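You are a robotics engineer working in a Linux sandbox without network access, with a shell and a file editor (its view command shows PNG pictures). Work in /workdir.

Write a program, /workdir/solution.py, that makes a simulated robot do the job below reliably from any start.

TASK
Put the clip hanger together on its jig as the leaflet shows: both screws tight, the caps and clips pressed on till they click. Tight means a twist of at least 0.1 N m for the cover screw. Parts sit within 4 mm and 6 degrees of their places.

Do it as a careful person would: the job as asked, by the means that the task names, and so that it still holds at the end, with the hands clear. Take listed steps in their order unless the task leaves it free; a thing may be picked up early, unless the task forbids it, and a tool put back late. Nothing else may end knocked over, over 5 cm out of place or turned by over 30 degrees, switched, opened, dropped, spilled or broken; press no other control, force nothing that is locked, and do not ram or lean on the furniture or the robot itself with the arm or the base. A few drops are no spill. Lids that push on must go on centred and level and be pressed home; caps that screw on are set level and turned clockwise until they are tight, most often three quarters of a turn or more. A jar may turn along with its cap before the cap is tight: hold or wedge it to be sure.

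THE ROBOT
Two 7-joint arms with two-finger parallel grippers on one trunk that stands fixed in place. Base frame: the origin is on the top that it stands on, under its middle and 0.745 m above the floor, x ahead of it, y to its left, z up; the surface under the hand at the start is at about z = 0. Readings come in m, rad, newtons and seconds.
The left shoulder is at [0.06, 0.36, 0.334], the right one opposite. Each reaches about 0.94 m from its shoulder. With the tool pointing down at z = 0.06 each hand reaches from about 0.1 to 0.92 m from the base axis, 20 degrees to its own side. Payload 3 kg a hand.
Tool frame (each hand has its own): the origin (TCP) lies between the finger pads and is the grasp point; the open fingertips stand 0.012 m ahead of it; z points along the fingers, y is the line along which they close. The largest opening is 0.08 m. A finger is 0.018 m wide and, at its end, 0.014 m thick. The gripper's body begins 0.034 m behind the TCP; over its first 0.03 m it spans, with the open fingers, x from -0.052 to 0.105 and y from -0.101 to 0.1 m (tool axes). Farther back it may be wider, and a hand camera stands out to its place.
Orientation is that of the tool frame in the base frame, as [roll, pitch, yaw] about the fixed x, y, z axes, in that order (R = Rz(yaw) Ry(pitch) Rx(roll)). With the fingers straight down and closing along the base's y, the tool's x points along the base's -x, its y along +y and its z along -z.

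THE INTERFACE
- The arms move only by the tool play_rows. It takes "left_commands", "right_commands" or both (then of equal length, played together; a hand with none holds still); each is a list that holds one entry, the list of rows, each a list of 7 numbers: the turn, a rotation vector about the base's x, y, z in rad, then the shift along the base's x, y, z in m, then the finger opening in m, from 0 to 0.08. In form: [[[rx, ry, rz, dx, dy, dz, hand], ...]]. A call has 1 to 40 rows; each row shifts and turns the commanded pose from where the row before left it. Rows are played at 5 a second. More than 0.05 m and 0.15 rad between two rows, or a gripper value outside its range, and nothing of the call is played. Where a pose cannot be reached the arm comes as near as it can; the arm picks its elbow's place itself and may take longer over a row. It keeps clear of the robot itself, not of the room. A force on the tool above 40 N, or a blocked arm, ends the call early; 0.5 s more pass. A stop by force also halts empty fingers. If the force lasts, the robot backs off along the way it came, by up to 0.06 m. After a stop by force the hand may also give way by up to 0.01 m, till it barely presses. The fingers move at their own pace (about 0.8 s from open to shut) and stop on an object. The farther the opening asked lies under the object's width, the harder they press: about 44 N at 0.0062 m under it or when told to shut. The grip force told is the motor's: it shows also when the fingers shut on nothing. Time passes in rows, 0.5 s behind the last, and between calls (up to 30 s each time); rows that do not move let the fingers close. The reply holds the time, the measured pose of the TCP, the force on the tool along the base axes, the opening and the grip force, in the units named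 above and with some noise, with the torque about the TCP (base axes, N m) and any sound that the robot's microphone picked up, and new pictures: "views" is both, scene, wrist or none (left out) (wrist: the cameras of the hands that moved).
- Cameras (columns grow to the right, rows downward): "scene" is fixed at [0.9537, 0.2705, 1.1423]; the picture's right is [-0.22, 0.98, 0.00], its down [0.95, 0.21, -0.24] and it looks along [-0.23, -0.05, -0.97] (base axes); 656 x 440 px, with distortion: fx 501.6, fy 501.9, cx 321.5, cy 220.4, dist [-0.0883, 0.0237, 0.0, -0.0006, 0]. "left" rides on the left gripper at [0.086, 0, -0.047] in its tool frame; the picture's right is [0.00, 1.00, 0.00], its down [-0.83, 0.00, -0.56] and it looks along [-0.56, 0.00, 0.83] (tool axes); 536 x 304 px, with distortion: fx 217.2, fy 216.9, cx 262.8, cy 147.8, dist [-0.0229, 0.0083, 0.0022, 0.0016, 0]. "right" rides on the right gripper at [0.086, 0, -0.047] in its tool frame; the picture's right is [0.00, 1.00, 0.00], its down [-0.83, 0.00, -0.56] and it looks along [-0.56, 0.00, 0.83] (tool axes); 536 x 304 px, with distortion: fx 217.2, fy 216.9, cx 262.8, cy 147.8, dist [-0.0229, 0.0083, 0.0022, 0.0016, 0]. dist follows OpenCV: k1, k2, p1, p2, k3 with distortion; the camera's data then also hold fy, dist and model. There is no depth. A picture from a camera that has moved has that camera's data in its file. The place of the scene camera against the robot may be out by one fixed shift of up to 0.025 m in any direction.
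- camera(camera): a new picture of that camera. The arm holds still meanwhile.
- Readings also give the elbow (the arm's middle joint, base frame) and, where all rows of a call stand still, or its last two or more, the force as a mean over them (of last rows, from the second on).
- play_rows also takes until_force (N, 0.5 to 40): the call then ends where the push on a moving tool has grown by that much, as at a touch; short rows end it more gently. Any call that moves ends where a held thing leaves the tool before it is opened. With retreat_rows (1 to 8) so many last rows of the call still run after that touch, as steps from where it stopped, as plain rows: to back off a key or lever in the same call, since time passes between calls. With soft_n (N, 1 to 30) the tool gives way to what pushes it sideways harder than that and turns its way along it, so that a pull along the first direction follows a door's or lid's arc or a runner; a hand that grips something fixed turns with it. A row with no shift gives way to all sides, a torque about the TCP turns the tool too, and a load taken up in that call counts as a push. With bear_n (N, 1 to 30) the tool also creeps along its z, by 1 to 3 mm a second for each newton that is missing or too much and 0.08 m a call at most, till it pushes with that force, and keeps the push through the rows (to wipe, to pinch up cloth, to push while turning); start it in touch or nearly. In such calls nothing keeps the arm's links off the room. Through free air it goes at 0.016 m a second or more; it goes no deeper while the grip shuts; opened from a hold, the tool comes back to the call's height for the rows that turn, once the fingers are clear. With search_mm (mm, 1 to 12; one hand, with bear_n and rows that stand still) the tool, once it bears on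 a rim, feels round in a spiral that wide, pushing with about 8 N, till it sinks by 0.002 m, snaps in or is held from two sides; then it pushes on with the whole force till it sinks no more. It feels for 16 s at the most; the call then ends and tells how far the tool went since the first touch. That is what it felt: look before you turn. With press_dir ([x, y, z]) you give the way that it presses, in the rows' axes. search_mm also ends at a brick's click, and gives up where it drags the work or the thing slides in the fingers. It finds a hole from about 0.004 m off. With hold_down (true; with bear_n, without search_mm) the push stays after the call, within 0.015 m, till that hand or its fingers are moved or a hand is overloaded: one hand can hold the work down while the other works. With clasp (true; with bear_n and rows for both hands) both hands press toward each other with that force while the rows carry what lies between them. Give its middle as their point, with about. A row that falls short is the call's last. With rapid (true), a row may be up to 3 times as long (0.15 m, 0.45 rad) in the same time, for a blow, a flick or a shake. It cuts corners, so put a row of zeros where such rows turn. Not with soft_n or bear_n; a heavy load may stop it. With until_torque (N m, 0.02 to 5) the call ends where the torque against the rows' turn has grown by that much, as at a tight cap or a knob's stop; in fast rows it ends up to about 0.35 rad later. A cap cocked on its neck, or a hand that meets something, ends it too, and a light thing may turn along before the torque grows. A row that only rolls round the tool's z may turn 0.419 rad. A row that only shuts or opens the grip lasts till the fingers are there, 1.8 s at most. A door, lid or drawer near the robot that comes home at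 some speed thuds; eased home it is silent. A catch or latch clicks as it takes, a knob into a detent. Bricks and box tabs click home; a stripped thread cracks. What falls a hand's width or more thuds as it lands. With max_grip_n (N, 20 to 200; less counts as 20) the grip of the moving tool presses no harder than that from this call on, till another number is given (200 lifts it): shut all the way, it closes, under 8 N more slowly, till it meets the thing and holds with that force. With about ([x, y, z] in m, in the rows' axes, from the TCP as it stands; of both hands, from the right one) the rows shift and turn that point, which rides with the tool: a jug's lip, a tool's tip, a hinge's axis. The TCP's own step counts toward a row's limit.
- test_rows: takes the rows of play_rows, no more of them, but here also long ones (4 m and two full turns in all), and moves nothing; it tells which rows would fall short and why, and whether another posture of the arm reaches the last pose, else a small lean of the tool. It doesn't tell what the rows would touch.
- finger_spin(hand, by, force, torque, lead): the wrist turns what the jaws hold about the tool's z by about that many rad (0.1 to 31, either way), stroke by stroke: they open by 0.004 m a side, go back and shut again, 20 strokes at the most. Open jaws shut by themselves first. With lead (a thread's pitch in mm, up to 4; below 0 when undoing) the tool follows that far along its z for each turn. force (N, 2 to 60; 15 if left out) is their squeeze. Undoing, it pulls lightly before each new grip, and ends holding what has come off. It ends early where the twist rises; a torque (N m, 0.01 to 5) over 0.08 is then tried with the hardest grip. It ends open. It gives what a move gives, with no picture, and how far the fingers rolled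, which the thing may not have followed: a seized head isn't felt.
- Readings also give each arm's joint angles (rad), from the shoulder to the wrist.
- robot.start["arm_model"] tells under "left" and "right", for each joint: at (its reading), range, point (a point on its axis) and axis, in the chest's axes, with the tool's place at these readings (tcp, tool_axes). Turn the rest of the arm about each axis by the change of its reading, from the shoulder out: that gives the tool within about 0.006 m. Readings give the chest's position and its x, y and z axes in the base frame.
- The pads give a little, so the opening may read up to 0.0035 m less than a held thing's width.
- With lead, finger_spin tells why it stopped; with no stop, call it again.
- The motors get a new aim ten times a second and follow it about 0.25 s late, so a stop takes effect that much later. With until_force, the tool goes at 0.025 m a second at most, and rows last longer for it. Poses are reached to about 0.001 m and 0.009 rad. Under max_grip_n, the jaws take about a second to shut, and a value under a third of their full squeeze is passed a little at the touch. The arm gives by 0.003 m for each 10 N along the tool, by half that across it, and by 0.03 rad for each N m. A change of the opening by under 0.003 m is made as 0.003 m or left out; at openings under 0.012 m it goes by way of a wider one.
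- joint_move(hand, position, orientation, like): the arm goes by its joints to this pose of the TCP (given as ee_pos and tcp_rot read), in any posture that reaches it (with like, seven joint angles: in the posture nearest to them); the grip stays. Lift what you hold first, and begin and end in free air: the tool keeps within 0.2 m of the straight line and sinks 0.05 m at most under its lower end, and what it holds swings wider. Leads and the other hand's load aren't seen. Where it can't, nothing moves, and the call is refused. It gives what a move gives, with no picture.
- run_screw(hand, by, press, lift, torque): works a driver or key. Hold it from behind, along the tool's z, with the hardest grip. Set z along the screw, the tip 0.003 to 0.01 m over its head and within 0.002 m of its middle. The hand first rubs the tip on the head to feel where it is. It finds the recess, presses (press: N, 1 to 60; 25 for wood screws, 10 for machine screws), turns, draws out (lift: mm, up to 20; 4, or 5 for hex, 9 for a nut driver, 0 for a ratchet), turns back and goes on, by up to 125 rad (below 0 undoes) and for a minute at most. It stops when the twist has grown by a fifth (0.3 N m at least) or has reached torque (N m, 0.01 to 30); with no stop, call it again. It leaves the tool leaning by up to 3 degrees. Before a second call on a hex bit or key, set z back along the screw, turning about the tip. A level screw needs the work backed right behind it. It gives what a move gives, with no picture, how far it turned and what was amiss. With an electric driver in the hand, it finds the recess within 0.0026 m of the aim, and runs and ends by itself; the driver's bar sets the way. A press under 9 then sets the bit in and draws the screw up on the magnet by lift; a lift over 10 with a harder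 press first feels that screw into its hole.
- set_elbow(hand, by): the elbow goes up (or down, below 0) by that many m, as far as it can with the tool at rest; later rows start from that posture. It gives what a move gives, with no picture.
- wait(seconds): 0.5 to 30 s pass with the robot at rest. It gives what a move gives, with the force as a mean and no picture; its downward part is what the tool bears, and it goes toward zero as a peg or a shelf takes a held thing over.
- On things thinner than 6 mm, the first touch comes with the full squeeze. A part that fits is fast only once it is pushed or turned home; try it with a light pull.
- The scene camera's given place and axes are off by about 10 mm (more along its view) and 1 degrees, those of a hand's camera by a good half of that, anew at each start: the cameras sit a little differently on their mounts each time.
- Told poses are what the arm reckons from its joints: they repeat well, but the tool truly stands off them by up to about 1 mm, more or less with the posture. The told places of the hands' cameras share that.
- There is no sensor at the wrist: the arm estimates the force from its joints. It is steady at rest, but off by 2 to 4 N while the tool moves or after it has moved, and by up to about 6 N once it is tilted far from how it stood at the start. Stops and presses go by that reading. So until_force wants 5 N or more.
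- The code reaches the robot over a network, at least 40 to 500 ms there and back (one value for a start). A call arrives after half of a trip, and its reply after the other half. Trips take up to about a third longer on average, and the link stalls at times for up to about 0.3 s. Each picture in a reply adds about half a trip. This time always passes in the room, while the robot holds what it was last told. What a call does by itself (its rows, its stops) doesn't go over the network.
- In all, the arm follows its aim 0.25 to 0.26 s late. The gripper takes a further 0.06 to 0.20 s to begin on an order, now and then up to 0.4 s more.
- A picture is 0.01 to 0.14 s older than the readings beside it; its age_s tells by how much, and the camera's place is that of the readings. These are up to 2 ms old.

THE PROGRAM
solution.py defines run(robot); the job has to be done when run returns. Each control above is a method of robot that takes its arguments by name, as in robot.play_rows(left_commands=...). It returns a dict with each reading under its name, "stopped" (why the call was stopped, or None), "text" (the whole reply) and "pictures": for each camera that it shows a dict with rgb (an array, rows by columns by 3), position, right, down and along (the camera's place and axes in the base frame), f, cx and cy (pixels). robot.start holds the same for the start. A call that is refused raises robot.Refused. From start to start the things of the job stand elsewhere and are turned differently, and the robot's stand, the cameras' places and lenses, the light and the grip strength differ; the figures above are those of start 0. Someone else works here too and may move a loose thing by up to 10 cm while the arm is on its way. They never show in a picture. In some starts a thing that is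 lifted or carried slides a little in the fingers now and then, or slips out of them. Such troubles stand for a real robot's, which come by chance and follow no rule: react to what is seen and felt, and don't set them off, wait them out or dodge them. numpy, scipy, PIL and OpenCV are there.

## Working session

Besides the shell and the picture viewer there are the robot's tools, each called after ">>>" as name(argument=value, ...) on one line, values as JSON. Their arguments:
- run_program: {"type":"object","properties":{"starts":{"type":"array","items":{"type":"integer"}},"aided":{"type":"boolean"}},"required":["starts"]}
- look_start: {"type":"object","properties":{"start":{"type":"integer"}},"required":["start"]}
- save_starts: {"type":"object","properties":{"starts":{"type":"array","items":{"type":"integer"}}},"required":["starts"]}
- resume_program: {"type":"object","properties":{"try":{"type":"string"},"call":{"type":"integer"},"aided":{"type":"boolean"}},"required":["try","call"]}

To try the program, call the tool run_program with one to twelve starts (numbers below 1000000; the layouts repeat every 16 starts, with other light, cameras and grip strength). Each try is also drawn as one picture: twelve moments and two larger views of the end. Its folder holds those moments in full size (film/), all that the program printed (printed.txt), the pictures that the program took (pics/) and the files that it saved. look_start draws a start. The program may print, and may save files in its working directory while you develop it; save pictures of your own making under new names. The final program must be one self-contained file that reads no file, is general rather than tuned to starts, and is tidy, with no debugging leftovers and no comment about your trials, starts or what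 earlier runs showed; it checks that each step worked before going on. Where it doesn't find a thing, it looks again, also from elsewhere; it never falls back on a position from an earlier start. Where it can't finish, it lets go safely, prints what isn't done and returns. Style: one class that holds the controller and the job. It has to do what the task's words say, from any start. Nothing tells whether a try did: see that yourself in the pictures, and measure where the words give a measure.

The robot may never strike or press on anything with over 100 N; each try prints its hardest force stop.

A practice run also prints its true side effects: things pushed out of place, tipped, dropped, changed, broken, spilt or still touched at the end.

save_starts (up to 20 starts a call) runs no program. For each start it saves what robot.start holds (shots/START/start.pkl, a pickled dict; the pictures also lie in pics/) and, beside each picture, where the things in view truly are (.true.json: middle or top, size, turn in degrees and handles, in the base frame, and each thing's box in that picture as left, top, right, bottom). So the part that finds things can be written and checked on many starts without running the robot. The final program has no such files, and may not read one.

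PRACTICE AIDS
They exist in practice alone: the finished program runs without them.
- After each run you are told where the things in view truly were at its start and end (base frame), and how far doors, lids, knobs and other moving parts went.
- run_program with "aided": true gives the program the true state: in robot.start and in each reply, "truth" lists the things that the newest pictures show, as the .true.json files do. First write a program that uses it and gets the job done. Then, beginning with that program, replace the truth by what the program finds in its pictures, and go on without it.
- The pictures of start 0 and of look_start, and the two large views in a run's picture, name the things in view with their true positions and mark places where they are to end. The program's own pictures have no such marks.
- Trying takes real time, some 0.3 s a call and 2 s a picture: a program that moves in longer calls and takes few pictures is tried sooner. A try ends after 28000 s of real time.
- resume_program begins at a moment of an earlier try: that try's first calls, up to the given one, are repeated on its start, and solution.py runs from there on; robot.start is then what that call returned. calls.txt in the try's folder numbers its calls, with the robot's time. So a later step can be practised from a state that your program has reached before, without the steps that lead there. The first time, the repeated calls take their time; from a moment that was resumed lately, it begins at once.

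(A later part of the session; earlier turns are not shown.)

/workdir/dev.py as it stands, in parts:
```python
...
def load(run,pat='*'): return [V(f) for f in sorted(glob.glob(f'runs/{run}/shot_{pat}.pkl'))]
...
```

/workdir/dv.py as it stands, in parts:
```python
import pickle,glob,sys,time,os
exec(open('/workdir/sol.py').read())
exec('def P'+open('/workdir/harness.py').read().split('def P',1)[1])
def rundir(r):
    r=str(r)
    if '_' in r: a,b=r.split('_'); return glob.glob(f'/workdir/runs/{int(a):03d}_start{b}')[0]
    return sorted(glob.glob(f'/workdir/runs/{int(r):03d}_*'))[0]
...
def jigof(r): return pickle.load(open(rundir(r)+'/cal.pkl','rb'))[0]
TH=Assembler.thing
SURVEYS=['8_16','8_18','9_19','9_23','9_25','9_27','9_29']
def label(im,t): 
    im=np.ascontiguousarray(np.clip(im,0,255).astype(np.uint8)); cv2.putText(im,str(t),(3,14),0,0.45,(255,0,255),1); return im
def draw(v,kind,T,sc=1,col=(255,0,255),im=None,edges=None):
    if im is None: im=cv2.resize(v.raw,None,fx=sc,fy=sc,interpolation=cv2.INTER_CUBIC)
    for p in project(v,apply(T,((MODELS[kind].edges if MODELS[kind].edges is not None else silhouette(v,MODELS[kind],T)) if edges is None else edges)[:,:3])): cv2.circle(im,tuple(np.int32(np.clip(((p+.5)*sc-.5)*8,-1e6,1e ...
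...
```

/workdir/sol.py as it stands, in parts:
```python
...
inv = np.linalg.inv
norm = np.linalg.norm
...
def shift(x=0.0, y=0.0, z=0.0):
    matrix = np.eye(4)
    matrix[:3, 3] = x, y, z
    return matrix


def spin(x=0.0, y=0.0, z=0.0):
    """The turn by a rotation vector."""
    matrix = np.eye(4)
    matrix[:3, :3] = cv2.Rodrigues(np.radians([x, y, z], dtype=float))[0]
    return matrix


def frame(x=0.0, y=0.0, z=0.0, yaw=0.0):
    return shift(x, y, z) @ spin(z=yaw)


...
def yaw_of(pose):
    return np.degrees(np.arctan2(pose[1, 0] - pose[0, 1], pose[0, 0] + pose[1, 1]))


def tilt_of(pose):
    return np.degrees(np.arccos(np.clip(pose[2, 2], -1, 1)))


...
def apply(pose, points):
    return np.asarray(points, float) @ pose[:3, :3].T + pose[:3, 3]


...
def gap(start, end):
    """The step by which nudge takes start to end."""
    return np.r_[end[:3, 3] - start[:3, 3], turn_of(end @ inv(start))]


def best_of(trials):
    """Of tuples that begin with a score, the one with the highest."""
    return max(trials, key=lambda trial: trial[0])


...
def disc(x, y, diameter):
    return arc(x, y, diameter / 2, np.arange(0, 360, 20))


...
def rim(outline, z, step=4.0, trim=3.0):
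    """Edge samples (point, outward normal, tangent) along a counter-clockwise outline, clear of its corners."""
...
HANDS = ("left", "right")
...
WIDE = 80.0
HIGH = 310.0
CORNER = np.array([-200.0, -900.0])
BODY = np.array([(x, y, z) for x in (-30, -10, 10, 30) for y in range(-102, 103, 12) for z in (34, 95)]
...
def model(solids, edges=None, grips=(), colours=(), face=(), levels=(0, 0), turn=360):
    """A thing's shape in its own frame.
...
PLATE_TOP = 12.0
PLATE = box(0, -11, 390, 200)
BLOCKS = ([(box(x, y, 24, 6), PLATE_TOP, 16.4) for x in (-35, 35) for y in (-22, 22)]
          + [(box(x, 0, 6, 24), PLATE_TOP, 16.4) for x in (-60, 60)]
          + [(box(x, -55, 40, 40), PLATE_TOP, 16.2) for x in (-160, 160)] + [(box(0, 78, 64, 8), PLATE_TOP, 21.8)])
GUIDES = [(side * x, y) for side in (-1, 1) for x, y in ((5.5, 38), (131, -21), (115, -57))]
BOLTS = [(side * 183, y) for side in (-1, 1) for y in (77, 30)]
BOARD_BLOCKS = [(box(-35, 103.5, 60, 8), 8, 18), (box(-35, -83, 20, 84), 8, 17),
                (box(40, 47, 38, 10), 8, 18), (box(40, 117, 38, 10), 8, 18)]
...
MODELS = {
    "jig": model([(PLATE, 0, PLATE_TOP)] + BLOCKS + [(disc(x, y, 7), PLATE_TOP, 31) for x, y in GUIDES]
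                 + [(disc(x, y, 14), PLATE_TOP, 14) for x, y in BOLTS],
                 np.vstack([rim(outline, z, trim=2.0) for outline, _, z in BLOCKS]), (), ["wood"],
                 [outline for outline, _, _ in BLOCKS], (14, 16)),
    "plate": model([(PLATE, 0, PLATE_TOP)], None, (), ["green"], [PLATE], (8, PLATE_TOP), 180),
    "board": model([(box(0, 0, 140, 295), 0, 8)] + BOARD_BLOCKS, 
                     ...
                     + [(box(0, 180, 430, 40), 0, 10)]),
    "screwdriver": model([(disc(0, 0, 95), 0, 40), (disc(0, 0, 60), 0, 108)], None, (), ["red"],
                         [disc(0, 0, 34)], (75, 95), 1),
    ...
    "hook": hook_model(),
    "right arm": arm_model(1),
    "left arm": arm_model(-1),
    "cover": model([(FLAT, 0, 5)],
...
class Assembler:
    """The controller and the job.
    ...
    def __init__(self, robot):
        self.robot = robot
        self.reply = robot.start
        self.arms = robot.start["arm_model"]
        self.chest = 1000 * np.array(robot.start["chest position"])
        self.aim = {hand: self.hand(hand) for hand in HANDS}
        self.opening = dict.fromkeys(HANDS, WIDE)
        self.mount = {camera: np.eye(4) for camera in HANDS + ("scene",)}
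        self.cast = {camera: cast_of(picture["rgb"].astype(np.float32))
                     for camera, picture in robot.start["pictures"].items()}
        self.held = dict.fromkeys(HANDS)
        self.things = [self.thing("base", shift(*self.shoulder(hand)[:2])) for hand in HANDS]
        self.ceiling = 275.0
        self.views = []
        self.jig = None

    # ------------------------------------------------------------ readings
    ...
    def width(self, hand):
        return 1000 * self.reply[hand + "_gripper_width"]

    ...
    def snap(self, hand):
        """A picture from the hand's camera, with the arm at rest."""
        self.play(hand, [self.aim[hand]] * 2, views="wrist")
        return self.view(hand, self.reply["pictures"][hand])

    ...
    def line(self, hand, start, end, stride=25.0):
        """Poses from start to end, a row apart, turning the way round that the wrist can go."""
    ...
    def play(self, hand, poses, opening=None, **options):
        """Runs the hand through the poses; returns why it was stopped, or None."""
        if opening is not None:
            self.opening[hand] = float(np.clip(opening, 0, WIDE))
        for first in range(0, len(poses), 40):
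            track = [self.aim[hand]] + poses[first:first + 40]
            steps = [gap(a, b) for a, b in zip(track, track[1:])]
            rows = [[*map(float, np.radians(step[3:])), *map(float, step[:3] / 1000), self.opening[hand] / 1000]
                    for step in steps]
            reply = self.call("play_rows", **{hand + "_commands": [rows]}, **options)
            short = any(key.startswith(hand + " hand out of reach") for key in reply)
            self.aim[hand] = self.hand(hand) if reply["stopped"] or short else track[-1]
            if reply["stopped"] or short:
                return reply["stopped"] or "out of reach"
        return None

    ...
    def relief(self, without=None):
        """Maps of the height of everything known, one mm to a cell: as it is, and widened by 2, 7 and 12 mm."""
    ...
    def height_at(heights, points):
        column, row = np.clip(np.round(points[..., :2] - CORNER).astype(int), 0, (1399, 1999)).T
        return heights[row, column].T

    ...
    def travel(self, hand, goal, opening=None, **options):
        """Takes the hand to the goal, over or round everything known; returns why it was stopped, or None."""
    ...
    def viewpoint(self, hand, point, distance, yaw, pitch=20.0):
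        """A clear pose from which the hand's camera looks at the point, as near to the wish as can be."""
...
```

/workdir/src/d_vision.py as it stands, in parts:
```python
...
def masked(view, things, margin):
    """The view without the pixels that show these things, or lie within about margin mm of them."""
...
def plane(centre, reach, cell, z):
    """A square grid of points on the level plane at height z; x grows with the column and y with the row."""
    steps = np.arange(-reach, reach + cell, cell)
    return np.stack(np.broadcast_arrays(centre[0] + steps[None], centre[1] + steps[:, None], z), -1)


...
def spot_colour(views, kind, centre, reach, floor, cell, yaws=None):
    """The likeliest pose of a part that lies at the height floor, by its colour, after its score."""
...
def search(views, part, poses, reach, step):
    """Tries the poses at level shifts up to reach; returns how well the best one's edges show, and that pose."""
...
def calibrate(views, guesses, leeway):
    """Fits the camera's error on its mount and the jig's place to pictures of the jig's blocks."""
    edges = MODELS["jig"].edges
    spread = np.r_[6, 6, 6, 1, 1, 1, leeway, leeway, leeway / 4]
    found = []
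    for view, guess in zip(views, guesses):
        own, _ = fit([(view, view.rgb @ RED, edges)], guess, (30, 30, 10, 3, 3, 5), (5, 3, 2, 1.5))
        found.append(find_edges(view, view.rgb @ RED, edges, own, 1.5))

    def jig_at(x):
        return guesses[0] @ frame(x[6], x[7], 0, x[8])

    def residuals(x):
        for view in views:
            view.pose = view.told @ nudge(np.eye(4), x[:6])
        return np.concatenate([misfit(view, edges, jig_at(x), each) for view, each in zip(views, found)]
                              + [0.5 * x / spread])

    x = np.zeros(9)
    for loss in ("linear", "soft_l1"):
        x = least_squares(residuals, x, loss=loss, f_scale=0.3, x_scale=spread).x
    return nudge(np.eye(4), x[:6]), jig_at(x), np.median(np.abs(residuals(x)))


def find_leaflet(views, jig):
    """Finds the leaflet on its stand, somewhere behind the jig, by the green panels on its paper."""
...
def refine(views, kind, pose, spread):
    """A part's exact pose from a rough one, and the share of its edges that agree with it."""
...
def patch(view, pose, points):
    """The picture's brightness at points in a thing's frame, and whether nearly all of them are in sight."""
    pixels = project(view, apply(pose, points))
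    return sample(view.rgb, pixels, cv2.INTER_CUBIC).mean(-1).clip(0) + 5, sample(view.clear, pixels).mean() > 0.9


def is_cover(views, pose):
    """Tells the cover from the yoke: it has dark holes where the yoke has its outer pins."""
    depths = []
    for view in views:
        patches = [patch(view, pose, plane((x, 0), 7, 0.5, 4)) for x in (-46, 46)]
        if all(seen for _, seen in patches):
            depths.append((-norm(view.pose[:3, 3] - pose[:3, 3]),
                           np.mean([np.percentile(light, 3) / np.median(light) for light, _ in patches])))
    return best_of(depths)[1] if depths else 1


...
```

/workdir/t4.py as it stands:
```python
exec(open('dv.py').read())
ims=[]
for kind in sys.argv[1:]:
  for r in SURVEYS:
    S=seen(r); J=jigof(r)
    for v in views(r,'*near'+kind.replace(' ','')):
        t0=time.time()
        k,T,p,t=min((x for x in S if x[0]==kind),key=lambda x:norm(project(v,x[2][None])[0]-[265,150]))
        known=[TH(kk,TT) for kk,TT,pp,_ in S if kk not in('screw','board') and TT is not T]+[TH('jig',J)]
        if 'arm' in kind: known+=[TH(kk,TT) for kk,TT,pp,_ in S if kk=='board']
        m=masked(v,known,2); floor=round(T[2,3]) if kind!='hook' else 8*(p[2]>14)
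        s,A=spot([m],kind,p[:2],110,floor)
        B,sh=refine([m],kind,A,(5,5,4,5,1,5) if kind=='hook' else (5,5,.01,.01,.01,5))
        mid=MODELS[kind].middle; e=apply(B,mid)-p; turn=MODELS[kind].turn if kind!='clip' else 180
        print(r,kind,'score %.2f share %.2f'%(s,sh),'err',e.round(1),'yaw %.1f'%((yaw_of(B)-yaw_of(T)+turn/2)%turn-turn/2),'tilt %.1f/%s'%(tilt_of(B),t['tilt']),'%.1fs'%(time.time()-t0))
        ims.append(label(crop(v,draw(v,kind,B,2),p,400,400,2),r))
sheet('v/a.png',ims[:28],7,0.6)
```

```bash
cd /workdir
python3 - <<'E'
s=open('src/d_vision.py').read()
a=s.index('def is_cover(')
s=s[:a]+'''def darkness(views, pose):
    """How dark a brass plate is where the cover has its outer holes and the yoke has pins, from 0 to 1."""
    trials = [(-np.inf, 0)]
    for view in views:
        patches = [patch(view, pose, plane((x, 0), 7, 0.5, 4)) for x in (-46, 46)]
        if all(seen for _, seen in patches):
            trials.append((-norm(view.pose[:3, 3] - pose[:3, 3]),
                           1 - np.mean([np.percentile(light, 3) / np.median(light) for light, _ in patches])))
    return best_of(trials)[1]


def jaw_sign(view, pose):
    """Above zero if a clip has its jaw where its pose puts it, below zero if at the other end.

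    The jaw's half is the shorter one, and from the side it shows a dark band over a bright line.
    """
    eye = apply(inv(pose), view.pose[:3, 3])
    rises = []
    for low in (-37, -5):
        light, seen = patch(view, pose, np.array([[(np.sign(eye[0]) * 12, low + y, z) for y in range(23)]
                                                  for z in np.arange(12, 0, -0.5)]))
        profile = np.log(np.median(light, axis=1))
        rises.append((profile - np.minimum.accumulate(profile)).max() if seen else np.nan)
    offsets = np.linspace(-3, 3, 61)
    light, seen = patch(view, pose, np.array([[(x, y - 10, 14) for x in range(-8, 9)] for y in offsets]))
    groove = offsets[ndimage.gaussian_filter1d(light.mean(1), 4).argmin()] * seen
    aside = abs(eye[0]) > 12 + eye[2] / 5
    return aside * np.nan_to_num(rises[0] - rises[1]) - 0.5 * groove * (abs(groove) < 2.5)
'''
open('src/d_vision.py','w').write(s)

s=open('src/e_robot.py').read()
s=s.replace('''            self.aim[hand] = self.hand(hand) if reply["stopped"] or short else track[-1]
''','''            astray = np.abs(gap(track[-1], self.hand(hand))).max() > 1.8
            self.aim[hand] = self.hand(hand) if reply["stopped"] or astray else track[-1]
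''')
s=s.replace('''        self.views = []
        self.jig = None
''','''        self.jig = None
''')
open('src/e_robot.py','w').write(s)

s=open('src/b_models.py').read()
s=s.replace('HIGH = 310.0\n','PARKS = {"left": frame(430, 620, 320), "right": frame(430, -480, 320)}\n')
s+='''PARTS = ["cover", "yoke", "right arm", "left arm", "bar", "hook", "cap", "cap", "clip", "clip", "screw", "screw"]
SURE = {"clip": 0.66, "screw": 0.5, "hook": 0.4, "cap": 0.5}
NEAR = {"bar": 220, "left arm": 160, "right arm": 160, "screw": 100, "cap": 110, "clip": 120}
LEVEL = 5, 5, 0.01, 0.01, 0.01, 5
FREE = 5, 5, 5, 8, 8, 5
'''
open('src/b_models.py','w').write(s)
E
cat > src/g_survey.py <<'E'

    # ------------------------------------------------------------ finding things

    def park(self, hand):
        if norm(gap(self.aim[hand], PARKS[hand])[:3]) > 30:
            self.travel(hand, PARKS[hand])

    def look(self, hand, point, distance, yaw, pitch=20.0):
        """A list with the hand's view of the point; it is empty if the point can't be looked at."""
        self.park(HANDS[1 - HANDS.index(hand)])
        pose = self.viewpoint(hand, point, distance, yaw, pitch)
        if pose is None:
            return []
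        self.travel(hand, pose)
        return [self.snap(hand)]

    def look_on_jig(self, hand, x, y, distance, yaw=0.0, pitch=20.0, z=PLATE_TOP):
        return self.look(hand, apply(self.jig.pose, (x, y, z)), distance, yaw_of(self.jig.pose) - 90 + yaw, pitch)

    @staticmethod
    def spot_jig(view, rough, turns=(0,)):
        yaws = [yaw_of(rough) + turn + change for turn in turns for change in range(-4, 5, 2)]
        return spot_colour([view], "jig", rough[:2, 3], 40, 0, 1.5, yaws)

    def find_jig(self):
        """Finds the jig by its green plate, and which way it faces by its blocks; returns the views taken."""
        _, plate = best_of([spot_colour([self.view(camera, picture)], "plate", (550, 0), 600, 0, 3.0)
                            for camera, picture in self.reply["pictures"].items()])
        for x, y in [plate[:2, 3]] + [(x, y) for y in (100, 400, -150) for x in (650, 400)]:
            for view in self.look("left", (x, y, 0), 370, 0, 25):
                _, plate = spot_colour([view], "plate", (x, y), 300, 0, 3.0)
                score, pose = self.spot_jig(view, plate, (0, 180))
                if score > 0.4:
                    self.jig = self.thing("jig", pose)
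                    self.things.append(self.jig)
                    return [view]
        raise RuntimeError("the jig was not found")

    def note_tall_things(self, views):
        """Notes where the leaflet and the screwdriver stand, so that the hands can go low."""
        self.things = [thing for thing in self.things if thing.kind not in ("leaflet", "screwdriver")]
        for view in views:
            view.pose = view.told @ self.mount[view.camera]
        score, pose = find_leaflet([masked(view, [self.jig], 15) for view in views], self.jig.pose)
        if score > 0.1:
            self.things.append(self.thing("leaflet", pose))
        score, pose = best_of([spot([view], "screwdriver", view.pose[:2, 3], 450, 0) for view in views])
        if score > 0.33:
            self.things.append(self.thing("screwdriver", pose))
        self.ceiling = 0.0

    def calibrate(self, hand):
        """Measures how the hand's camera sits on its mount, from pictures of the jig."""
        if hand == "left":
            plan = [(0, 0, 230, 0, 30), (110, -20, 150, 0, 20), (-110, -20, 150, 0, 20), (-60, 0, 170, -80, 30),
                    (0, 0, 170, -170, 5), (60, 0, 170, 80, 0), (0, 0, 120, -10, 0)]
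        else:
            plan = [(-70, 0, 230, 0, 10), (-130, -20, 150, 0, 10), (20, 0, 150, 0, 10), (-70, 0, 170, -60, 0),
                    (-70, 0, 170, 100, 25), (-70, 0, 170, 190, 25), (-50, 0, 130, 40, 0)]
        for turn in (0, 20, -20):
            views = [view for x, y, distance, yaw, pitch in plan
                     for view in self.look_on_jig(hand, x, y, distance, yaw + turn, pitch)]
            guesses = [self.spot_jig(view, self.jig.pose)[1] for view in views]
            mount, pose, error = calibrate(views, guesses, 20)
            if error < 0.6:
                self.mount[hand] = mount
                return pose
        raise RuntimeError(f"the {hand} camera could not be calibrated")

    def prepare(self):
        """Finds the jig, calibrates the cameras and finds all that lies round the jig."""
        views = self.find_jig()
        for hand, side in zip(HANDS, (1, -1)):
            views += self.look_on_jig(hand, side * 420, 100, 370, 0, 25)
            views += self.look_on_jig(hand, side * 120, 250, 350, 180, 10, z=80)
        self.note_tall_things(views)
        self.calibrate("right")
        self.jig.pose = self.calibrate("left")
        self.note_tall_things(views)
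        self.survey()

    def hide_others(self, view, kind, thing=None):
        """The view without the known things that could be taken for a part of this kind."""
        grounds = [] if "wood" in MODELS[kind].colours else ["board"]
        others = [other for other in self.things if other is not thing and other.kind not in grounds + ["jig"]]
        if kind in ("board", "left arm", "right arm"):
            return masked(masked(view, others, 2), [SimpleNamespace(pose=self.jig.pose, model=MODELS["blocks"])], 2)
        if kind in ("screw", "clip"):
            return masked(masked(view, others, 6), [SimpleNamespace(pose=self.jig.pose, model=MODELS["blocks"])], 3)
        return masked(view, others, 2)

    def floors(self, thing):
        """The heights of what lies under the points of a thing."""
        return self.height_at(self.relief(thing)[0], apply(thing.pose, thing.model.skin))

    def seek(self, views, kind, centre, reach, thing=None):
        """The rough pose of the thing, or of another part of its kind than those known, or None."""
        views = [self.hide_others(view, kind, thing) for view in views]
        if not views:
            return None
        score, pose = spot(views, kind, centre, reach, 0 if thing is None else np.median(self.floors(thing)))
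        return pose if score > SURE.get(kind, 0.52) else None

    def note_board(self, views):
        pose = self.seek(views, "board", self.jig.pose[:2, 3], 620)
        if pose is not None:
            views = [view for view in views if norm(view.pose[:2, 3] - pose[:2, 3]) < 260]
            poses = [pose @ spin(z=turn + change) for turn in (0, 180) for change in (-1.5, 0, 1.5)]
            _, pose = search(views, MODELS["board"], poses, 6, 1.0)
            self.things.append(self.thing("board", refine(views, "board", pose, LEVEL)[0]))

    def note_parts(self, views):
        for index, kind in enumerate(PARTS):
            if sum(thing.kind == kind for thing in self.things) > PARTS[:index].count(kind):
                continue
            pose = self.seek(views, kind, self.jig.pose[:2, 3], 620)
            if pose is not None:
                thing = self.thing(kind, pose)
                thing.pose = shift(z=np.median(self.floors(thing))) @ pose
                self.things.append(thing)
        plates = sorted((thing for thing in self.things if thing.kind in ("cover", "yoke") and not thing.fitted),
                        key=lambda thing: darkness(views, thing.pose))
        if len(plates) == 2:
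            for thing, kind in zip(plates, ("yoke", "cover")):
                thing.kind, thing.model = kind, MODELS[kind]

    def survey(self):
        """Looks the table over, from other sides if need be, till every loose part is found."""
        for shifted, yaw in ((0, 0), (70, 50), (-70, -50)):
            views = [view for hand, side in zip(HANDS, (1, -1))
                     for x, y in ((140, -140), (140, 70), (140, 280), (430, 280), (430, 70), (430, -140))
                     for view in self.look_on_jig(hand, side * x + shifted, y + shifted / 2, 270, yaw, z=0)]
            self.things = [thing for thing in self.things if thing.fitted or thing.kind not in PARTS + ["board"]]
            self.note_board(views)
            self.note_parts(views)
            if sum(thing.kind in PARTS for thing in self.things) == len(PARTS):
                return
E
python3 - <<'E'
s=open('/workdir/src/b_models.py').read()
old=s[s.index('    "jig": model('):s.index('    "plate": model(')]
new='''    "jig": model([(PLATE, 0, PLATE_TOP)] + FITTINGS, np.vstack([rim(outline, z, trim=2.0) for outline, _, z in BLOCKS]),
                 (), ["wood"], [outline for outline, _, _ in BLOCKS], (14, 16)),
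    "blocks": model(FITTINGS),
'''
s=s.replace(old,new).replace('BOARD_BLOCKS = [','''FITTINGS = (BLOCKS + [(disc(x, y, 7), PLATE_TOP, 31) for x, y in GUIDES]
            + [(disc(x, y, 14), PLATE_TOP, 14) for x, y in BOLTS])
BOARD_BLOCKS = [''',1)
open('/workdir/src/b_models.py','w').write(s)
E
cat > harness.py <<'E'
import pickle as _pk, base64 as _b64, zlib as _zl, sys as _sys, traceback as _tb
_n=[0]; _tag=['']; _calls=[0]; _seen={}
_view=Assembler.view
def _who():
    f=_sys._getframe(2)
    while f and f.f_code.co_name in('snap','look','look_on_jig','<listcomp>','_logged','w'): f=f.f_back
    return f.f_code.co_name.replace('_','')
def _logged(self,camera,picture):
    v=_view(self,camera,picture); _n[0]+=1
    d=dict(vars(v)); d['rgb']=picture['rgb']; d['maps']=None; d['clear']=d['clear'].astype(np.uint8); d['truth']=self.reply.get('truth'); d['time']=self.reply.get('time_s'); d['call']=_calls[0]
    d['things']=[(t.kind,t.pose.copy(),t.fitted) for t in self.things]; d['held']={h:(x.thing.kind,x.pose.copy()) for h,x in self.held.items() if x}
    _pk.dump(d,open(f'view_{_n[0]:03d}_{_who()}{_tag[0]}.pkl','wb')); v.number=_n[0]
    return v
Assembler.view=_logged
_call=Assembler.call
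_log=open('log.txt','w') if 'DV' not in globals() else None
def L(*a): print(*a,file=_log,flush=True)
def _counted(self,control,**k):
    r=_call(self,control,**k); _calls[0]+=1
    h=k.get('hand') or ('left' if 'left_commands' in k else 'right')
    o={x:y for x,y in k.items() if 'commands' not in x and x!='hand'}
    odd={x:y for x,y in r.items() if not x.startswith(('left_','right_','chest')) and x not in('text','pictures','truth','time_s','stopped')}
    L('   #%d %.0fs %s %s %s'%(_calls[0],r['time_s'],_who(),h[0],'' if control=='play_rows' else control),o or '',P(self.hand(h)),'w%.1f'%self.width(h),'F',np.round(r[h+'_contact_force'],0),r['stopped'] or '',odd or '')
    return r
Assembler.call=_counted
def P(T): return 'None' if T is None else '(%.1f %.1f %.1f yaw %.1f tilt %.1f)'%(*T[:3,3],yaw_of(T),tilt_of(T))
_KIND={'pinned yoke':('yoke',(0,0,11.5)),'brass hook':('hook',(0,43.5,7)),'left hanger arm':('left arm',(-96.5,-28.5,16.5)),'right hanger arm':('right arm',(96.5,-28.5,16.5)),
 'yoke cover':('cover',(0,0,2.5)),'cranked trouser bar':('bar',(0,-12.5,7.5)),'cover screw':('screw',(0,0,7.5)),'domed cap':('cap',(0,0,8)),'trouser clip':('clip',(0,-10,7)),
 'fittings board':('board',(0,0,9)),'leaflet':('leaflet',(0,96,132.5)),'stubby screwdriver':('screwdriver',None)}
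def true_things(truth):
    if isinstance(truth,dict): truth=truth['things']
    out=[]
    for t in truth or []:
        if t['name'] not in _KIND: continue
        k,c=_KIND[t['name']]; p=1000*np.array(t['centre'])
        T=frame(p[0],p[1],0) if c is None else frame(*p,t['yaw'])@shift(*-np.array(c))
        out.append((k,T,p,t))
    return out
def ERR(a,kind,pose):
    c=apply(pose,_KIND2[kind]); o=[x for x in true_things(a.reply.get('truth')) if x[0]==kind]
    if not o: return ''
    k,T,p,t=min(o,key=lambda x:norm(x[2]-c)); turn=MODELS[kind].turn
    return 'err %s yaw %.1f tilt %s'%((c-p).round(1),(yaw_of(pose)-t['yaw']+turn/2)%turn-turn/2,t['tilt'])
_KIND2={k:c or (0,0,52) for k,c in _KIND.values()}
def save(a,name):
    d={k:v for k,v in vars(a).items() if k not in('robot','reply')}; ms=[t.model for t in a.things]
    for t in a.things: t.model=None
    _pk.dump((_calls[0],_n[0],d),open(f'state_{name}.pkl','wb')); L('STATE',name,_calls[0])
    for t,m in zip(a.things,ms): t.model=m
def restore(robot):
    a=Assembler.__new__(Assembler); _calls[0],_n[0],d=_pk.loads(_zl.decompress(_b64.b64decode(_STATE))); vars(a).update(d); a.robot=robot; a.reply=robot.start
    for t in a.things: t.model=MODELS[t.kind]
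    return a
def trace(name,show=None,owner=None):
    f=getattr(Assembler,name)
    def w(self,*x,**k):
        r=f(self,*x,**k); L(name,*(S(y) for y in x),'->',S(r),show(self,r,*x) if show else ''); return r
    setattr(Assembler,name,w)
def S(y):
    if isinstance(y,np.ndarray): return P(y) if y.shape==(4,4) else str(y.round(1)) if y.size<8 else 'arr'
    if isinstance(y,(list,tuple)): return '['+' '.join(S(z) for z in y[:6])+']'
    if isinstance(y,SimpleNamespace): return y.kind+P(y.pose) if hasattr(y,'kind') else 'v%s'%y.number if hasattr(y,'number') else '{'+' '.join(k+'='+S(v) for k,v in vars(y).items() if k not in('grip',))+'}'
    return '%.2f'%y if isinstance(y,(float,np.floating)) else str(y)
E
cat > build.py <<'E'
import sys,glob,pickle,zlib,base64
src=''.join(open(f).read() for f in sorted(glob.glob('/workdir/src/*.py')))
open('/workdir/sol.py','w').write(src)
args=sys.argv[1:]; state='None'
if '-r' in args:
    i=args.index('-r'); a,b=args[i+1].split('_'); d=glob.glob(f'/workdir/runs/{int(a):03d}_start{b}')[0]; raw=open(f'{d}/state_{args[i+2]}.pkl','rb').read()
    print('resume',d.split('/')[-1],'call',pickle.loads(raw)[0]); state=repr(base64.b64encode(zlib.compress(raw)).decode()); args=args[:i]
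if args:
    src+='\n\n_STATE='+state+'\n'+open('/workdir/harness.py').read()+'\n\n'+''.join(open(f).read()+'\n' for f in args)
open('/workdir/solution.py','w').write(src)
compile(src,'solution.py','exec')
E
python3 - <<'E'
s=open('/workdir/dv.py').read()
s=s.replace("exec('def P'+open('/workdir/harness.py').read().split('def P',1)[1])","exec('import pickle as _pk\\ndef P'+open('/workdir/harness.py').read().split('def P',1)[1])")
s=s.replace("TH=Assembler.thing\n","TH=Assembler.thing\ndef state(r,name):\n    a=Assembler.__new__(Assembler); vars(a).update(pickle.load(open(rundir(r)+f'/state_{name}.pkl','rb'))[2])\n    for t in a.things: t.model=MODELS[t.kind]\n    return a\n")
open('/workdir/dv.py','w').write(s)
E
cat > x_prep.py <<'E'
_c=calibrate
def calibrate(*x):
    r=_c(*x); print('cal',np.round(gap(np.eye(4),r[0]),2),P(r[1]),round(r[2],2)); return r
_s=spot
def spot(views,kind,*x):
    r=_s(views,kind,*x); L('spot',kind,'%.2f'%r[0],P(r[1])); return r
_v2=Assembler.view
def _noted(self,c,p):
    for k,T,p_,t in true_things(self.reply.get('truth')): _seen[k,tuple(p_.round())]=t
    return _v2(self,c,p)
def run(robot):
    a=Assembler(robot); cl=a.call
    def call(c,**k):
        r=cl(c,**k)
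        for k,T,p_,t in true_things(r.get('truth')): _seen[k,tuple(p_.round())]=t
        return r
    a.call=call; a.prepare(); del a.call; save(a,'prep'); a.reply['truth']=list(_seen.values())
    print('; '.join(t.kind+' '+ERR(a,t.kind,t.pose)[4:].split(' tilt')[0] for t in a.things if t.kind in _KIND2),a.reply['time_s'])
E
python3 build.py x_prep.py
```

```text
(no output)
```

>>> run_program(starts=[0,2,6,9,11,13], aided=true)

```text
start 0: the program ran to its end; ended at 217 s after 75 calls; force stops 0; side effects: none; picture: runs/010_start0/film.png
truly, at the start (base frame, m): pinned yoke middle [0.85, -0.16, 0.012], turned 89.0 degrees; brass hook middle [0.473, -0.292, 0.005], turned 87.0 degrees; left hanger arm middle [0.822, 0.209, 0.017], turned 59.0 degrees; right hanger arm middle [0.734, 0.422, 0.017], turned 21.0 degrees; yoke cover middle [0.585, -0.165, 0.021], turned 180.0 degrees; cranked trouser bar middle [0.671, 0.536, 0.008], turned 180.0 degrees; cover screw middle [0.725, -0.075, 0.004], turned -48.0 degrees; cover screw middle [0.707, -0.266, 0.012], turned 18.0 degrees; domed cap middle [0.462, -0.112, 0.008], turned -164.0 degrees; trouser clip middle [0.632, 0.637, 0.007], turned 163.0 degrees; domed cap middle [0.505, 0.186, 0.008], turned -133.0 degrees; trouser clip middle [0.475, 0.336, 0.007], turned -39.0 degrees; fittings board middle [0.667, -0.205, 0.009], turned 90.0 degrees; stubby screwdriver middle [0.501, 0.636, 0.052], turned -77.0 degrees; leaflet middle [0.307, 0.21, 0.133], turned 95.0 degrees; screwdriver stand middle [0.5, 0.638, 0.019], turned 106.0 degrees
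truly, at the end (base frame, m): pinned yoke middle [0.85, -0.16, 0.012], turned 89.0 degrees; brass hook middle [0.473, -0.292, 0.005], turned 87.0 degrees; left hanger arm middle [0.822, 0.209, 0.017], turned 59.0 degrees; right hanger arm middle [0.734, 0.422, 0.017], turned 21.0 degrees; yoke cover middle [0.585, -0.165, 0.021], turned 180.0 degrees; cranked trouser bar middle [0.671, 0.536, 0.008], turned 180.0 degrees; cover screw middle [0.725, -0.075, 0.004], turned -48.0 degrees; cover screw middle [0.707, -0.266, 0.012], turned 18.0 degrees; domed cap middle [0.462, -0.112, 0.008], turned -164.0 degrees; trouser clip middle [0.632, 0.637, 0.007], turned 163.0 degrees; domed cap middle [0.505, 0.186, 0.008], turned -133.0 degrees; trouser clip middle [0.475, 0.336, 0.007], turned -39.0 degrees; fittings board middle [0.667, -0.205, 0.009], turned 90.0 degrees; stubby screwdriver middle [0.501, 0.636, 0.052], turned -77.0 degrees; screwdriver stand middle [0.5, 0.638, 0.019], turned 106.0 degrees
cal [ 0.84 -3.58  0.89 -0.3  -0.14 -0.29] (665.3 169.8 0.0 yaw 89.9 tilt 0.0) 0.18
cal [ 4.56 -1.37  0.47 -0.29  0.35  0.56] (664.6 171.4 0.0 yaw 90.0 tilt 0.0) 0.22
leaflet [ 0.1  0.5 -0.5] yaw 0.0; screwdriver [-1.4  4.   0. ] yaw 0.0; board [-1.8 -0.7 -0. ] yaw 0.0; yoke [ 1.   1.8 -0.5] yaw -1.6; cover [  6.9   5.7 -10.5] yaw 0.0; right arm [-0.8  0.9 -0.5] yaw -0.2; left arm [ 1.2  0.9 -0.5] yaw 0.5; bar [ 2.1  0.8 -0.5] yaw -0.8; hook [1.  0.1 2. ] yaw -0.4; cap [-0.1 -0.4  0. ] yaw 0.0; cap [ 0.9 -2.4  0. ] yaw 0.0; clip [1.  1.5 0. ] yaw 179.0; clip [-1.5 -0.2  0. ] yaw 2.0; screw [-2.4  2.8  0.3] yaw 48.0; screw [ 0.2 -1.6  0.3] yaw -18.0 217.1

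start 2: the program ran to its end; ended at 221 s after 79 calls; force stops 0; side effects: none; picture: runs/010_start2/film.png
truly, at the start (base frame, m): pinned yoke middle [0.74, -0.165, 0.02], turned 180.0 degrees; brass hook middle [0.784, -0.252, 0.017], turned 97.0 degrees; left hanger arm middle [0.736, -0.052, 0.017], turned -18.0 degrees; right hanger arm middle [0.711, 0.421, 0.017], turned -7.0 degrees; yoke cover middle [0.585, -0.165, 0.021], turned 180.0 degrees; cranked trouser bar middle [0.602, 0.532, 0.008], turned 177.0 degrees; domed cap middle [0.516, -0.006, 0.008], turned -47.0 degrees; trouser clip middle [0.761, 0.612, 0.007], turned 175.0 degrees; domed cap middle [0.702, 0.601, 0.008], turned -30.0 degrees; trouser clip middle [0.697, 0.68, 0.007], turned 177.0 degrees; stubby screwdriver middle [0.563, 0.639, 0.052], turned -93.0 degrees; fittings board middle [0.667, -0.205, 0.009], turned 90.0 degrees; leaflet middle [0.326, 0.165, 0.133], turned 94.0 degrees; screwdriver stand middle [0.563, 0.641, 0.019], turned 91.0 degrees
truly, at the end (base frame, m): pinned yoke middle [0.74, -0.165, 0.02], turned 180.0 degrees; brass hook middle [0.784, -0.252, 0.017], turned 97.0 degrees; left hanger arm middle [0.736, -0.052, 0.017], turned -18.0 degrees; right hanger arm middle [0.711, 0.421, 0.017], turned -7.0 degrees; yoke cover middle [0.585, -0.165, 0.021], turned 180.0 degrees; cranked trouser bar middle [0.602, 0.532, 0.008], turned 177.0 degrees; cover screw middle [0.821, -0.154, 0.004], turned 8.0 degrees; domed cap middle [0.516, -0.006, 0.008], turned -47.0 degrees; trouser clip middle [0.761, 0.612, 0.007], turned 175.0 degrees; domed cap middle [0.702, 0.601, 0.008], turned -30.0 degrees; trouser clip middle [0.697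, 0.68, 0.007], turned 177.0 degrees; fittings board middle [0.667, -0.205, 0.009], turned 90.0 degrees; stubby screwdriver middle [0.563, 0.639, 0.052], turned -93.0 degrees; screwdriver stand middle [0.563, 0.641, 0.019], turned 91.0 degrees
cal [-0.79 -1.29 -7.41  0.51  0.1   0.22] (665.1 169.7 0.0 yaw 90.0 tilt 0.0) 0.19
cal [ 3.9   2.53  9.55  0.48 -0.   -0.19] (665.6 169.6 0.0 yaw 89.9 tilt 0.0) 0.32
leaflet [ 1.8 -1.2 -0.5] yaw -0.1; screwdriver [1.1 4.6 0. ] yaw 0.0; board [-2.4 -0.6 -0. ] yaw -0.1; yoke [ 4.   2.  -0.5] yaw 0.0; cover [  1.9   6.9 -10.5] yaw 0.0; right arm [-0.9  0.2 -0.5] yaw 1.0; left arm [ 1.1 -3.8 -0.5] yaw 0.1; bar [ 0.   0.  -0.5] yaw 0.5; hook [ 2.9  0.3 -2. ] yaw -1.3; cap [-1.2  0.8  0. ] yaw 0.0; cap [ 1.8 -0.2  0. ] yaw 0.0; clip [ 0.3 -0.8 -0. ] yaw 0.0; clip [ 0.5 -2.6 -0. ] yaw -2.0; screw [ 1.5 -7.   0.3] yaw -8.0; screw [-3.4 -3.1  0.3] yaw 8.0 221.1

start 6: the program ran to its end; ended at 434 s after 129 calls; force stops 0; side effects: none; picture: runs/010_start6/film.png
truly, at the start (base frame, m): pinned yoke middle [0.67, -0.174, 0.02], turned 177.0 degrees; brass hook middle [0.415, -0.261, 0.01], turned 121.0 degrees; left hanger arm middle [0.73, -0.077, 0.017], turned 177.0 degrees; right hanger arm middle [0.697, 0.425, 0.017], turned 18.0 degrees; yoke cover middle [0.516, -0.165, 0.021], turned 177.0 degrees; cranked trouser bar middle [0.559, 0.531, 0.008], turned -179.0 degrees; cover screw middle [0.672, -0.365, 0.004], turned -49.0 degrees; cover screw middle [0.747, -0.219, 0.008], turned 15.0 degrees; domed cap middle [0.519, 0.094, 0.008], turned -150.0 degrees; trouser clip middle [0.698, 0.673, 0.007], turned -139.0 degrees; domed cap middle [0.555, 0.403, 0.008], turned 79.0 degrees; trouser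 clip middle [0.706, 0.592, 0.007], turned 80.0 degrees; fittings board middle [0.596, -0.21, 0.009], turned 87.0 degrees; leaflet middle [0.389, 0.185, 0.133], turned 90.0 degrees; stubby screwdriver middle [0.498, 0.632, 0.052], turned -96.0 degrees; screwdriver stand middle [0.498, 0.634, 0.019], turned 88.0 degrees
truly, at the end (base frame, m): pinned yoke middle [0.67, -0.174, 0.02], turned 177.0 degrees; brass hook middle [0.415, -0.261, 0.01], turned 121.0 degrees; left hanger arm middle [0.73, -0.077, 0.017], turned 177.0 degrees; right hanger arm middle [0.697, 0.425, 0.017], turned 18.0 degrees; yoke cover middle [0.516, -0.165, 0.021], turned 177.0 degrees; cranked trouser bar middle [0.559, 0.531, 0.008], turned -179.0 degrees; cover screw middle [0.672, -0.365, 0.004], turned -49.0 degrees; cover screw middle [0.747, -0.219, 0.008], turned 15.0 degrees; domed cap middle [0.519, 0.094, 0.008], turned -150.0 degrees; trouser clip middle [0.698, 0.673, 0.007], turned -139.0 degrees; domed cap middle [0.555, 0.403, 0.008], turned 79.0 degrees; trouser clip middle [0.706, 0.592, 0.007], turned 80.0 degrees; stubby screwdriver middle [0.498, 0.632, 0.052], turned -96.0 degrees; screwdriver stand middle [0.498, 0.634, 0.019], turned 88.0 degrees; fittings board middle [0.596, -0.21, 0.009], turned 87.0 degrees
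cal [ 1.97 -0.69  1.51  0.17 -0.13 -0.42] (664.5 169.9 0.0 yaw 90.1 tilt 0.0) 0.24
cal [-0.09 -1.67 -5.05  0.44 -0.43 -0.04] (665.3 169.5 0.0 yaw 90.0 tilt 0.0) 0.24
leaflet [ 0.3 -0.5 -0.5] yaw -0.5; screwdriver [1.2 3.8 0. ] yaw 0.0; board [-0.7  0.1  0. ] yaw -0.3; cover [155.6  -7.2 -10.5] yaw -2.1; right arm [ 0.8 -1.  -0.5] yaw -0.1; left arm [12.8  6.  -0.5] yaw 1.5; bar [ 3.7  0.9 -0.5] yaw -0.2; hook [-0.4 -0.  -3. ] yaw 2.0; cap [-1.5 -0.3  0. ] yaw 0.0; cap [ 1.5 -0.3  0. ] yaw 0.0; clip [-0.5  0.1  0. ] yaw 0.0; clip [ 0.9 -1.9  0. ] yaw 179.0; screw [-2.8  1.9  0.3] yaw -15.0; screw [-5.9 -0.8  0.3] yaw 49.0 434.1

start 9: the program ran to its end; ended at 251 s after 84 calls; force stops 0; side effects: none; picture: runs/010_start9/film.png
truly, at the start (base frame, m): pinned yoke middle [0.461, -0.384, 0.02], turned 164.0 degrees; brass hook middle [0.294, -0.452, 0.01], turned -35.0 degrees; left hanger arm middle [0.437, -0.232, 0.017], turned 153.0 degrees; right hanger arm middle [0.475, 0.269, 0.017], turned 11.0 degrees; yoke cover middle [0.312, -0.34, 0.021], turned 164.0 degrees; cranked trouser bar middle [0.413, 0.386, 0.008], turned 179.0 degrees; cover screw middle [0.567, -0.337, 0.004], turned -158.0 degrees; domed cap middle [0.54, 0.103, 0.008], turned 58.0 degrees; trouser clip middle [0.47, 0.557, 0.007], turned 165.0 degrees; domed cap middle [0.279, 0.542, 0.008], turned 73.0 degrees; trouser clip middle [0.167, 0.211, 0.007], turned -133.0 degrees; fittings board middle [0.38, -0.402, 0.009], turned 74.0 degrees
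truly, at the end (base frame, m): pinned yoke middle [0.461, -0.384, 0.02], turned 164.0 degrees; brass hook middle [0.294, -0.452, 0.01], turned -35.0 degrees; left hanger arm middle [0.437, -0.232, 0.017], turned 153.0 degrees; right hanger arm middle [0.475, 0.269, 0.017], turned 11.0 degrees; yoke cover middle [0.312, -0.34, 0.021], turned 164.0 degrees; cranked trouser bar middle [0.413, 0.386, 0.008], turned 179.0 degrees; cover screw middle [0.567, -0.337, 0.004], turned -158.0 degrees; domed cap middle [0.54, 0.103, 0.008], turned 58.0 degrees; trouser clip middle [0.47, 0.557, 0.007], turned 165.0 degrees; domed cap middle [0.279, 0.542, 0.008], turned 73.0 degrees; trouser clip middle [0.167, 0.211, 0.007], turned -133.0 degrees; fittings board middle [0.38, -0.402, 0.009], turned 74.0 degrees; stubby screwdriver middle [0.209, 0.469, 0.052], turned -61.0 degrees; screwdriver stand middle [0.208, 0.471, 0.019], turned 123.0 degrees
cal [ 3.98  4.81 -2.75  0.74 -0.18  0.26] (414.3 20.1 0.0 yaw 90.0 tilt 0.0) 0.18
cal [ 0.99 -4.14 -9.67  0.09  0.63  0.02] (415.0 19.6 0.0 yaw 89.9 tilt 0.0) 0.19
leaflet [-1.1 -0.  -0.5] yaw -0.1; screwdriver [-2.   3.2  0. ] yaw 0.0; board [-1.6  1.2  0. ] yaw -0.4; cover [148.4 -42.  -10.5] yaw 0.6; yoke [-151.7   48.9   -0.5] yaw 1.0; right arm [-0.5 -0.8 -0.5] yaw 0.9; left arm [ 1.5 -3.8 -0.5] yaw -1.3; bar [ 1.4  2.  -0.5] yaw 0.2; hook [-0.1 -0.4  5. ] yaw -1.5; cap [ 0.2 -0.2  0. ] yaw 0.0; cap [ 0.2 -1.2  0. ] yaw 0.0; clip [-0.6 -0.2  0. ] yaw 178.0; clip [-0.2 -1.5  0. ] yaw 0.0; screw [ 1.5 -1.5  0.3] yaw 158.0; screw [-0.9 -3.2  0.3] yaw -42.0 250.5

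start 11: the program ran to its end; ended at 223 s after 73 calls; force stops 0; side effects: none; picture: runs/010_start11/film.png
truly, at the start (base frame, m): pinned yoke middle [0.76, -0.114, 0.019], turned 10.0 degrees; brass hook middle [0.734, -0.345, 0.005], turned 129.0 degrees; left hanger arm middle [0.848, 0.026, 0.017], turned -117.0 degrees; right hanger arm middle [0.744, 0.401, 0.017], turned 15.0 degrees; yoke cover middle [0.612, -0.15, 0.021], turned -179.0 degrees; cranked trouser bar middle [0.65, 0.544, 0.008], turned 179.0 degrees; cover screw middle [0.466, -0.245, 0.004], turned 80.0 degrees; cover screw middle [0.449, -0.086, 0.004], turned 36.0 degrees; domed cap middle [0.465, -0.046, 0.008], turned 2.0 degrees; trouser clip middle [0.816, 0.269, 0.007], turned 14.0 degrees; domed cap middle [0.468, 0.265, 0.008], turned -175.0 degrees; trouser clip middle [0.794, 0.6, 0.007], turned 83.0 degrees; fittings board middle [0.695, -0.189, 0.009], turned 91.0 degrees; leaflet middle [0.302, 0.179, 0.133], turned 95.0 degrees; stubby screwdriver middle [0.639, 0.639, 0.052], turned -97.0 degrees
truly, at the end (base frame, m): pinned yoke middle [0.76, -0.114, 0.019], turned 10.0 degrees; brass hook middle [0.734, -0.345, 0.005], turned 129.0 degrees; left hanger arm middle [0.848, 0.026, 0.017], turned -117.0 degrees; right hanger arm middle [0.744, 0.401, 0.017], turned 15.0 degrees; yoke cover middle [0.612, -0.15, 0.021], turned -179.0 degrees; cranked trouser bar middle [0.65, 0.544, 0.008], turned 179.0 degrees; trouser clip middle [0.816, 0.269, 0.007], turned 14.0 degrees; domed cap middle [0.468, 0.265, 0.008], turned -175.0 degrees; trouser clip middle [0.794, 0.6, 0.007], turned 83.0 degrees; fittings board middle [0.695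, -0.189, 0.009], turned 91.0 degrees; stubby screwdriver middle [0.639, 0.639, 0.052], turned -97.0 degrees; screwdriver stand middle [0.64, 0.641, 0.019], turned 87.0 degrees
cal [ 4.59 -0.22 -5.96  0.46  0.06 -0.02] (665.0 169.0 0.0 yaw 90.1 tilt 0.0) 0.21
cal [ 9.27 -1.8   1.36  0.24 -0.19  0.37] (664.3 170.6 0.0 yaw 90.0 tilt 0.0) 0.2
leaflet [ 1.2  1.5 -0.5] yaw 0.0; screwdriver [-1.7  2.8  0. ] yaw 0.0; board [-3.1 -1.3 -0. ] yaw -0.4; yoke [ 0.6 -3.  -7.5] yaw 0.3; cover [  3.6   7.9 -10.5] yaw -1.0; right arm [-2.2  0.2 -0.5] yaw -0.1; left arm [ 1.8  0.2 -0.5] yaw 1.0; bar [-1.3  1.1 -0.5] yaw 0.2; hook [ 0.7 -1.9  2. ] yaw -1.4; cap [ 0.5 -0.1  0. ] yaw 0.0; cap [-2.5  0.9  0. ] yaw 0.0; clip [-1.9 -0.8  0. ] yaw 1.0; clip [-2.7  0.5  0. ] yaw 2.0; screw [-4.5 -2.6  0.3] yaw -80.0; screw [-0.1 -3.2  0.3] yaw -36.0 222.5

start 13: the program ran to its end; ended at 215 s after 72 calls; force stops 0; side effects: none; picture: runs/010_start13/film.png
truly, at the start (base frame, m): pinned yoke middle [0.834, -0.1, 0.012], turned -81.0 degrees; brass hook middle [0.679, -0.353, 0.005], turned 138.0 degrees; left hanger arm middle [0.628, -0.083, 0.017], turned 139.0 degrees; right hanger arm middle [0.818, 0.314, 0.017], turned 92.0 degrees; yoke cover middle [0.585, -0.165, 0.021], turned -180.0 degrees; cranked trouser bar middle [0.531, 0.521, 0.008], turned 176.0 degrees; cover screw middle [0.858, -0.227, 0.004], turned 48.0 degrees; cover screw middle [0.823, 0.146, 0.004], turned 113.0 degrees; domed cap middle [0.467, 0.07, 0.008], turned -127.0 degrees; trouser clip middle [0.763, 0.575, 0.007], turned 49.0 degrees; domed cap middle [0.45, 0.162, 0.008], turned -21.0 degrees; trouser clip middle [0.672, 0.672, 0.007], turned 24.0 degrees; fittings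 board middle [0.667, -0.205, 0.009], turned 90.0 degrees; stubby screwdriver middle [0.566, 0.637, 0.052], turned -89.0 degrees; leaflet middle [0.305, 0.227, 0.133], turned 93.0 degrees; screwdriver stand middle [0.566, 0.64, 0.019], turned 95.0 degrees
truly, at the end (base frame, m): pinned yoke middle [0.834, -0.1, 0.012], turned -81.0 degrees; brass hook middle [0.679, -0.353, 0.005], turned 138.0 degrees; left hanger arm middle [0.628, -0.083, 0.017], turned 139.0 degrees; right hanger arm middle [0.818, 0.314, 0.017], turned 92.0 degrees; yoke cover middle [0.585, -0.165, 0.021], turned -180.0 degrees; cranked trouser bar middle [0.531, 0.521, 0.008], turned 176.0 degrees; cover screw middle [0.858, -0.227, 0.004], turned 48.0 degrees; cover screw middle [0.823, 0.146, 0.004], turned 113.0 degrees; trouser clip middle [0.763, 0.575, 0.007], turned 49.0 degrees; domed cap middle [0.45, 0.162, 0.008], turned -21.0 degrees; trouser clip middle [0.672, 0.672, 0.007], turned 24.0 degrees; fittings board middle [0.667, -0.205, 0.009], turned 90.0 degrees; stubby screwdriver middle [0.566, 0.637, 0.052], turned -89.0 degrees; screwdriver stand middle [0.566, 0.64, 0.019], turned 95.0 degrees
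cal [ 1.49  3.88  1.44 -0.42 -0.19 -0.64] (664.4 169.8 0.0 yaw 90.2 tilt 0.0) 0.17
cal [ 2.93 -4.19  6.63 -0.18  0.05  0.31] (665.4 170.6 0.0 yaw 90.0 tilt 0.0) 0.23
leaflet [ 0.6 -1.3 -0.5] yaw -0.0; screwdriver [-1.   5.6  0. ] yaw 0.0; board [-2.3 -0.3 -0. ] yaw 0.1; yoke [-0.2  1.  -0.5] yaw -1.3; cover [  4.7   7.9 -10.5] yaw 0.0; right arm [ 2.9  0.2 -0.5] yaw 0.2; left arm [ 0.9 -1.8 -0.5] yaw 0.8; bar [ 1.8  0.  -0.5] yaw -0.2; hook [-0.2  0.   2. ] yaw -1.3; cap [-0.4  0.8  0. ] yaw 0.0; cap [-1.4 -1.2  0. ] yaw 0.0; clip [-0.7  1.7  0. ] yaw 1.0; clip [-0.5  1.2  0. ] yaw 1.0; screw [-2.2 -2.   0.3] yaw -48.0; screw [-1.7 -4.1  0.3] yaw -113.0 215.3
```

```bash
cd /workdir && grep spot runs/010_start6/log.txt | grep -v screwdriver | head -14; python3 dv.py 10_6 3 0.9 '03[0-3]_survey' '02[89]_survey'
```

```text
spot board 0.91 (595.7 -209.0 0.0 yaw 87.3 tilt 0.0)
spot cover 0.83 (671.6 -172.2 0.0 yaw 174.9 tilt 0.0)
spot yoke 0.64 (520.5 -158.2 0.0 yaw 175.0 tilt 0.0)
spot right arm 0.75 (597.2 421.6 0.0 yaw 17.9 tilt 0.0)
spot left arm 0.42 (633.6 -103.0 0.0 yaw 178.5 tilt 0.0)
spot bar 0.72 (562.9 519.4 0.0 yaw -179.2 tilt 0.0)
spot hook 0.46 (451.1 -237.3 0.0 yaw 123.0 tilt 0.0)
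spot cap 0.70 (556.5 402.7 0.0 yaw 0.0 tilt 0.0)
spot cap 0.70 (517.5 93.7 0.0 yaw 0.0 tilt 0.0)
spot clip 0.96 (694.7 593.5 0.0 yaw 80.0 tilt 0.0)
spot clip 0.95 (693.1 678.2 0.0 yaw 40.0 tilt 0.0)
spot screw 1.22 (741.7 -218.6 2.2 yaw 0.0 tilt 74.0)
spot screw 0.79 (661.7 -364.6 2.2 yaw 0.0 tilt 74.0)
spot board 0.91 (595.7 -209.0 0.0 yaw 87.3 tilt 0.0)
```

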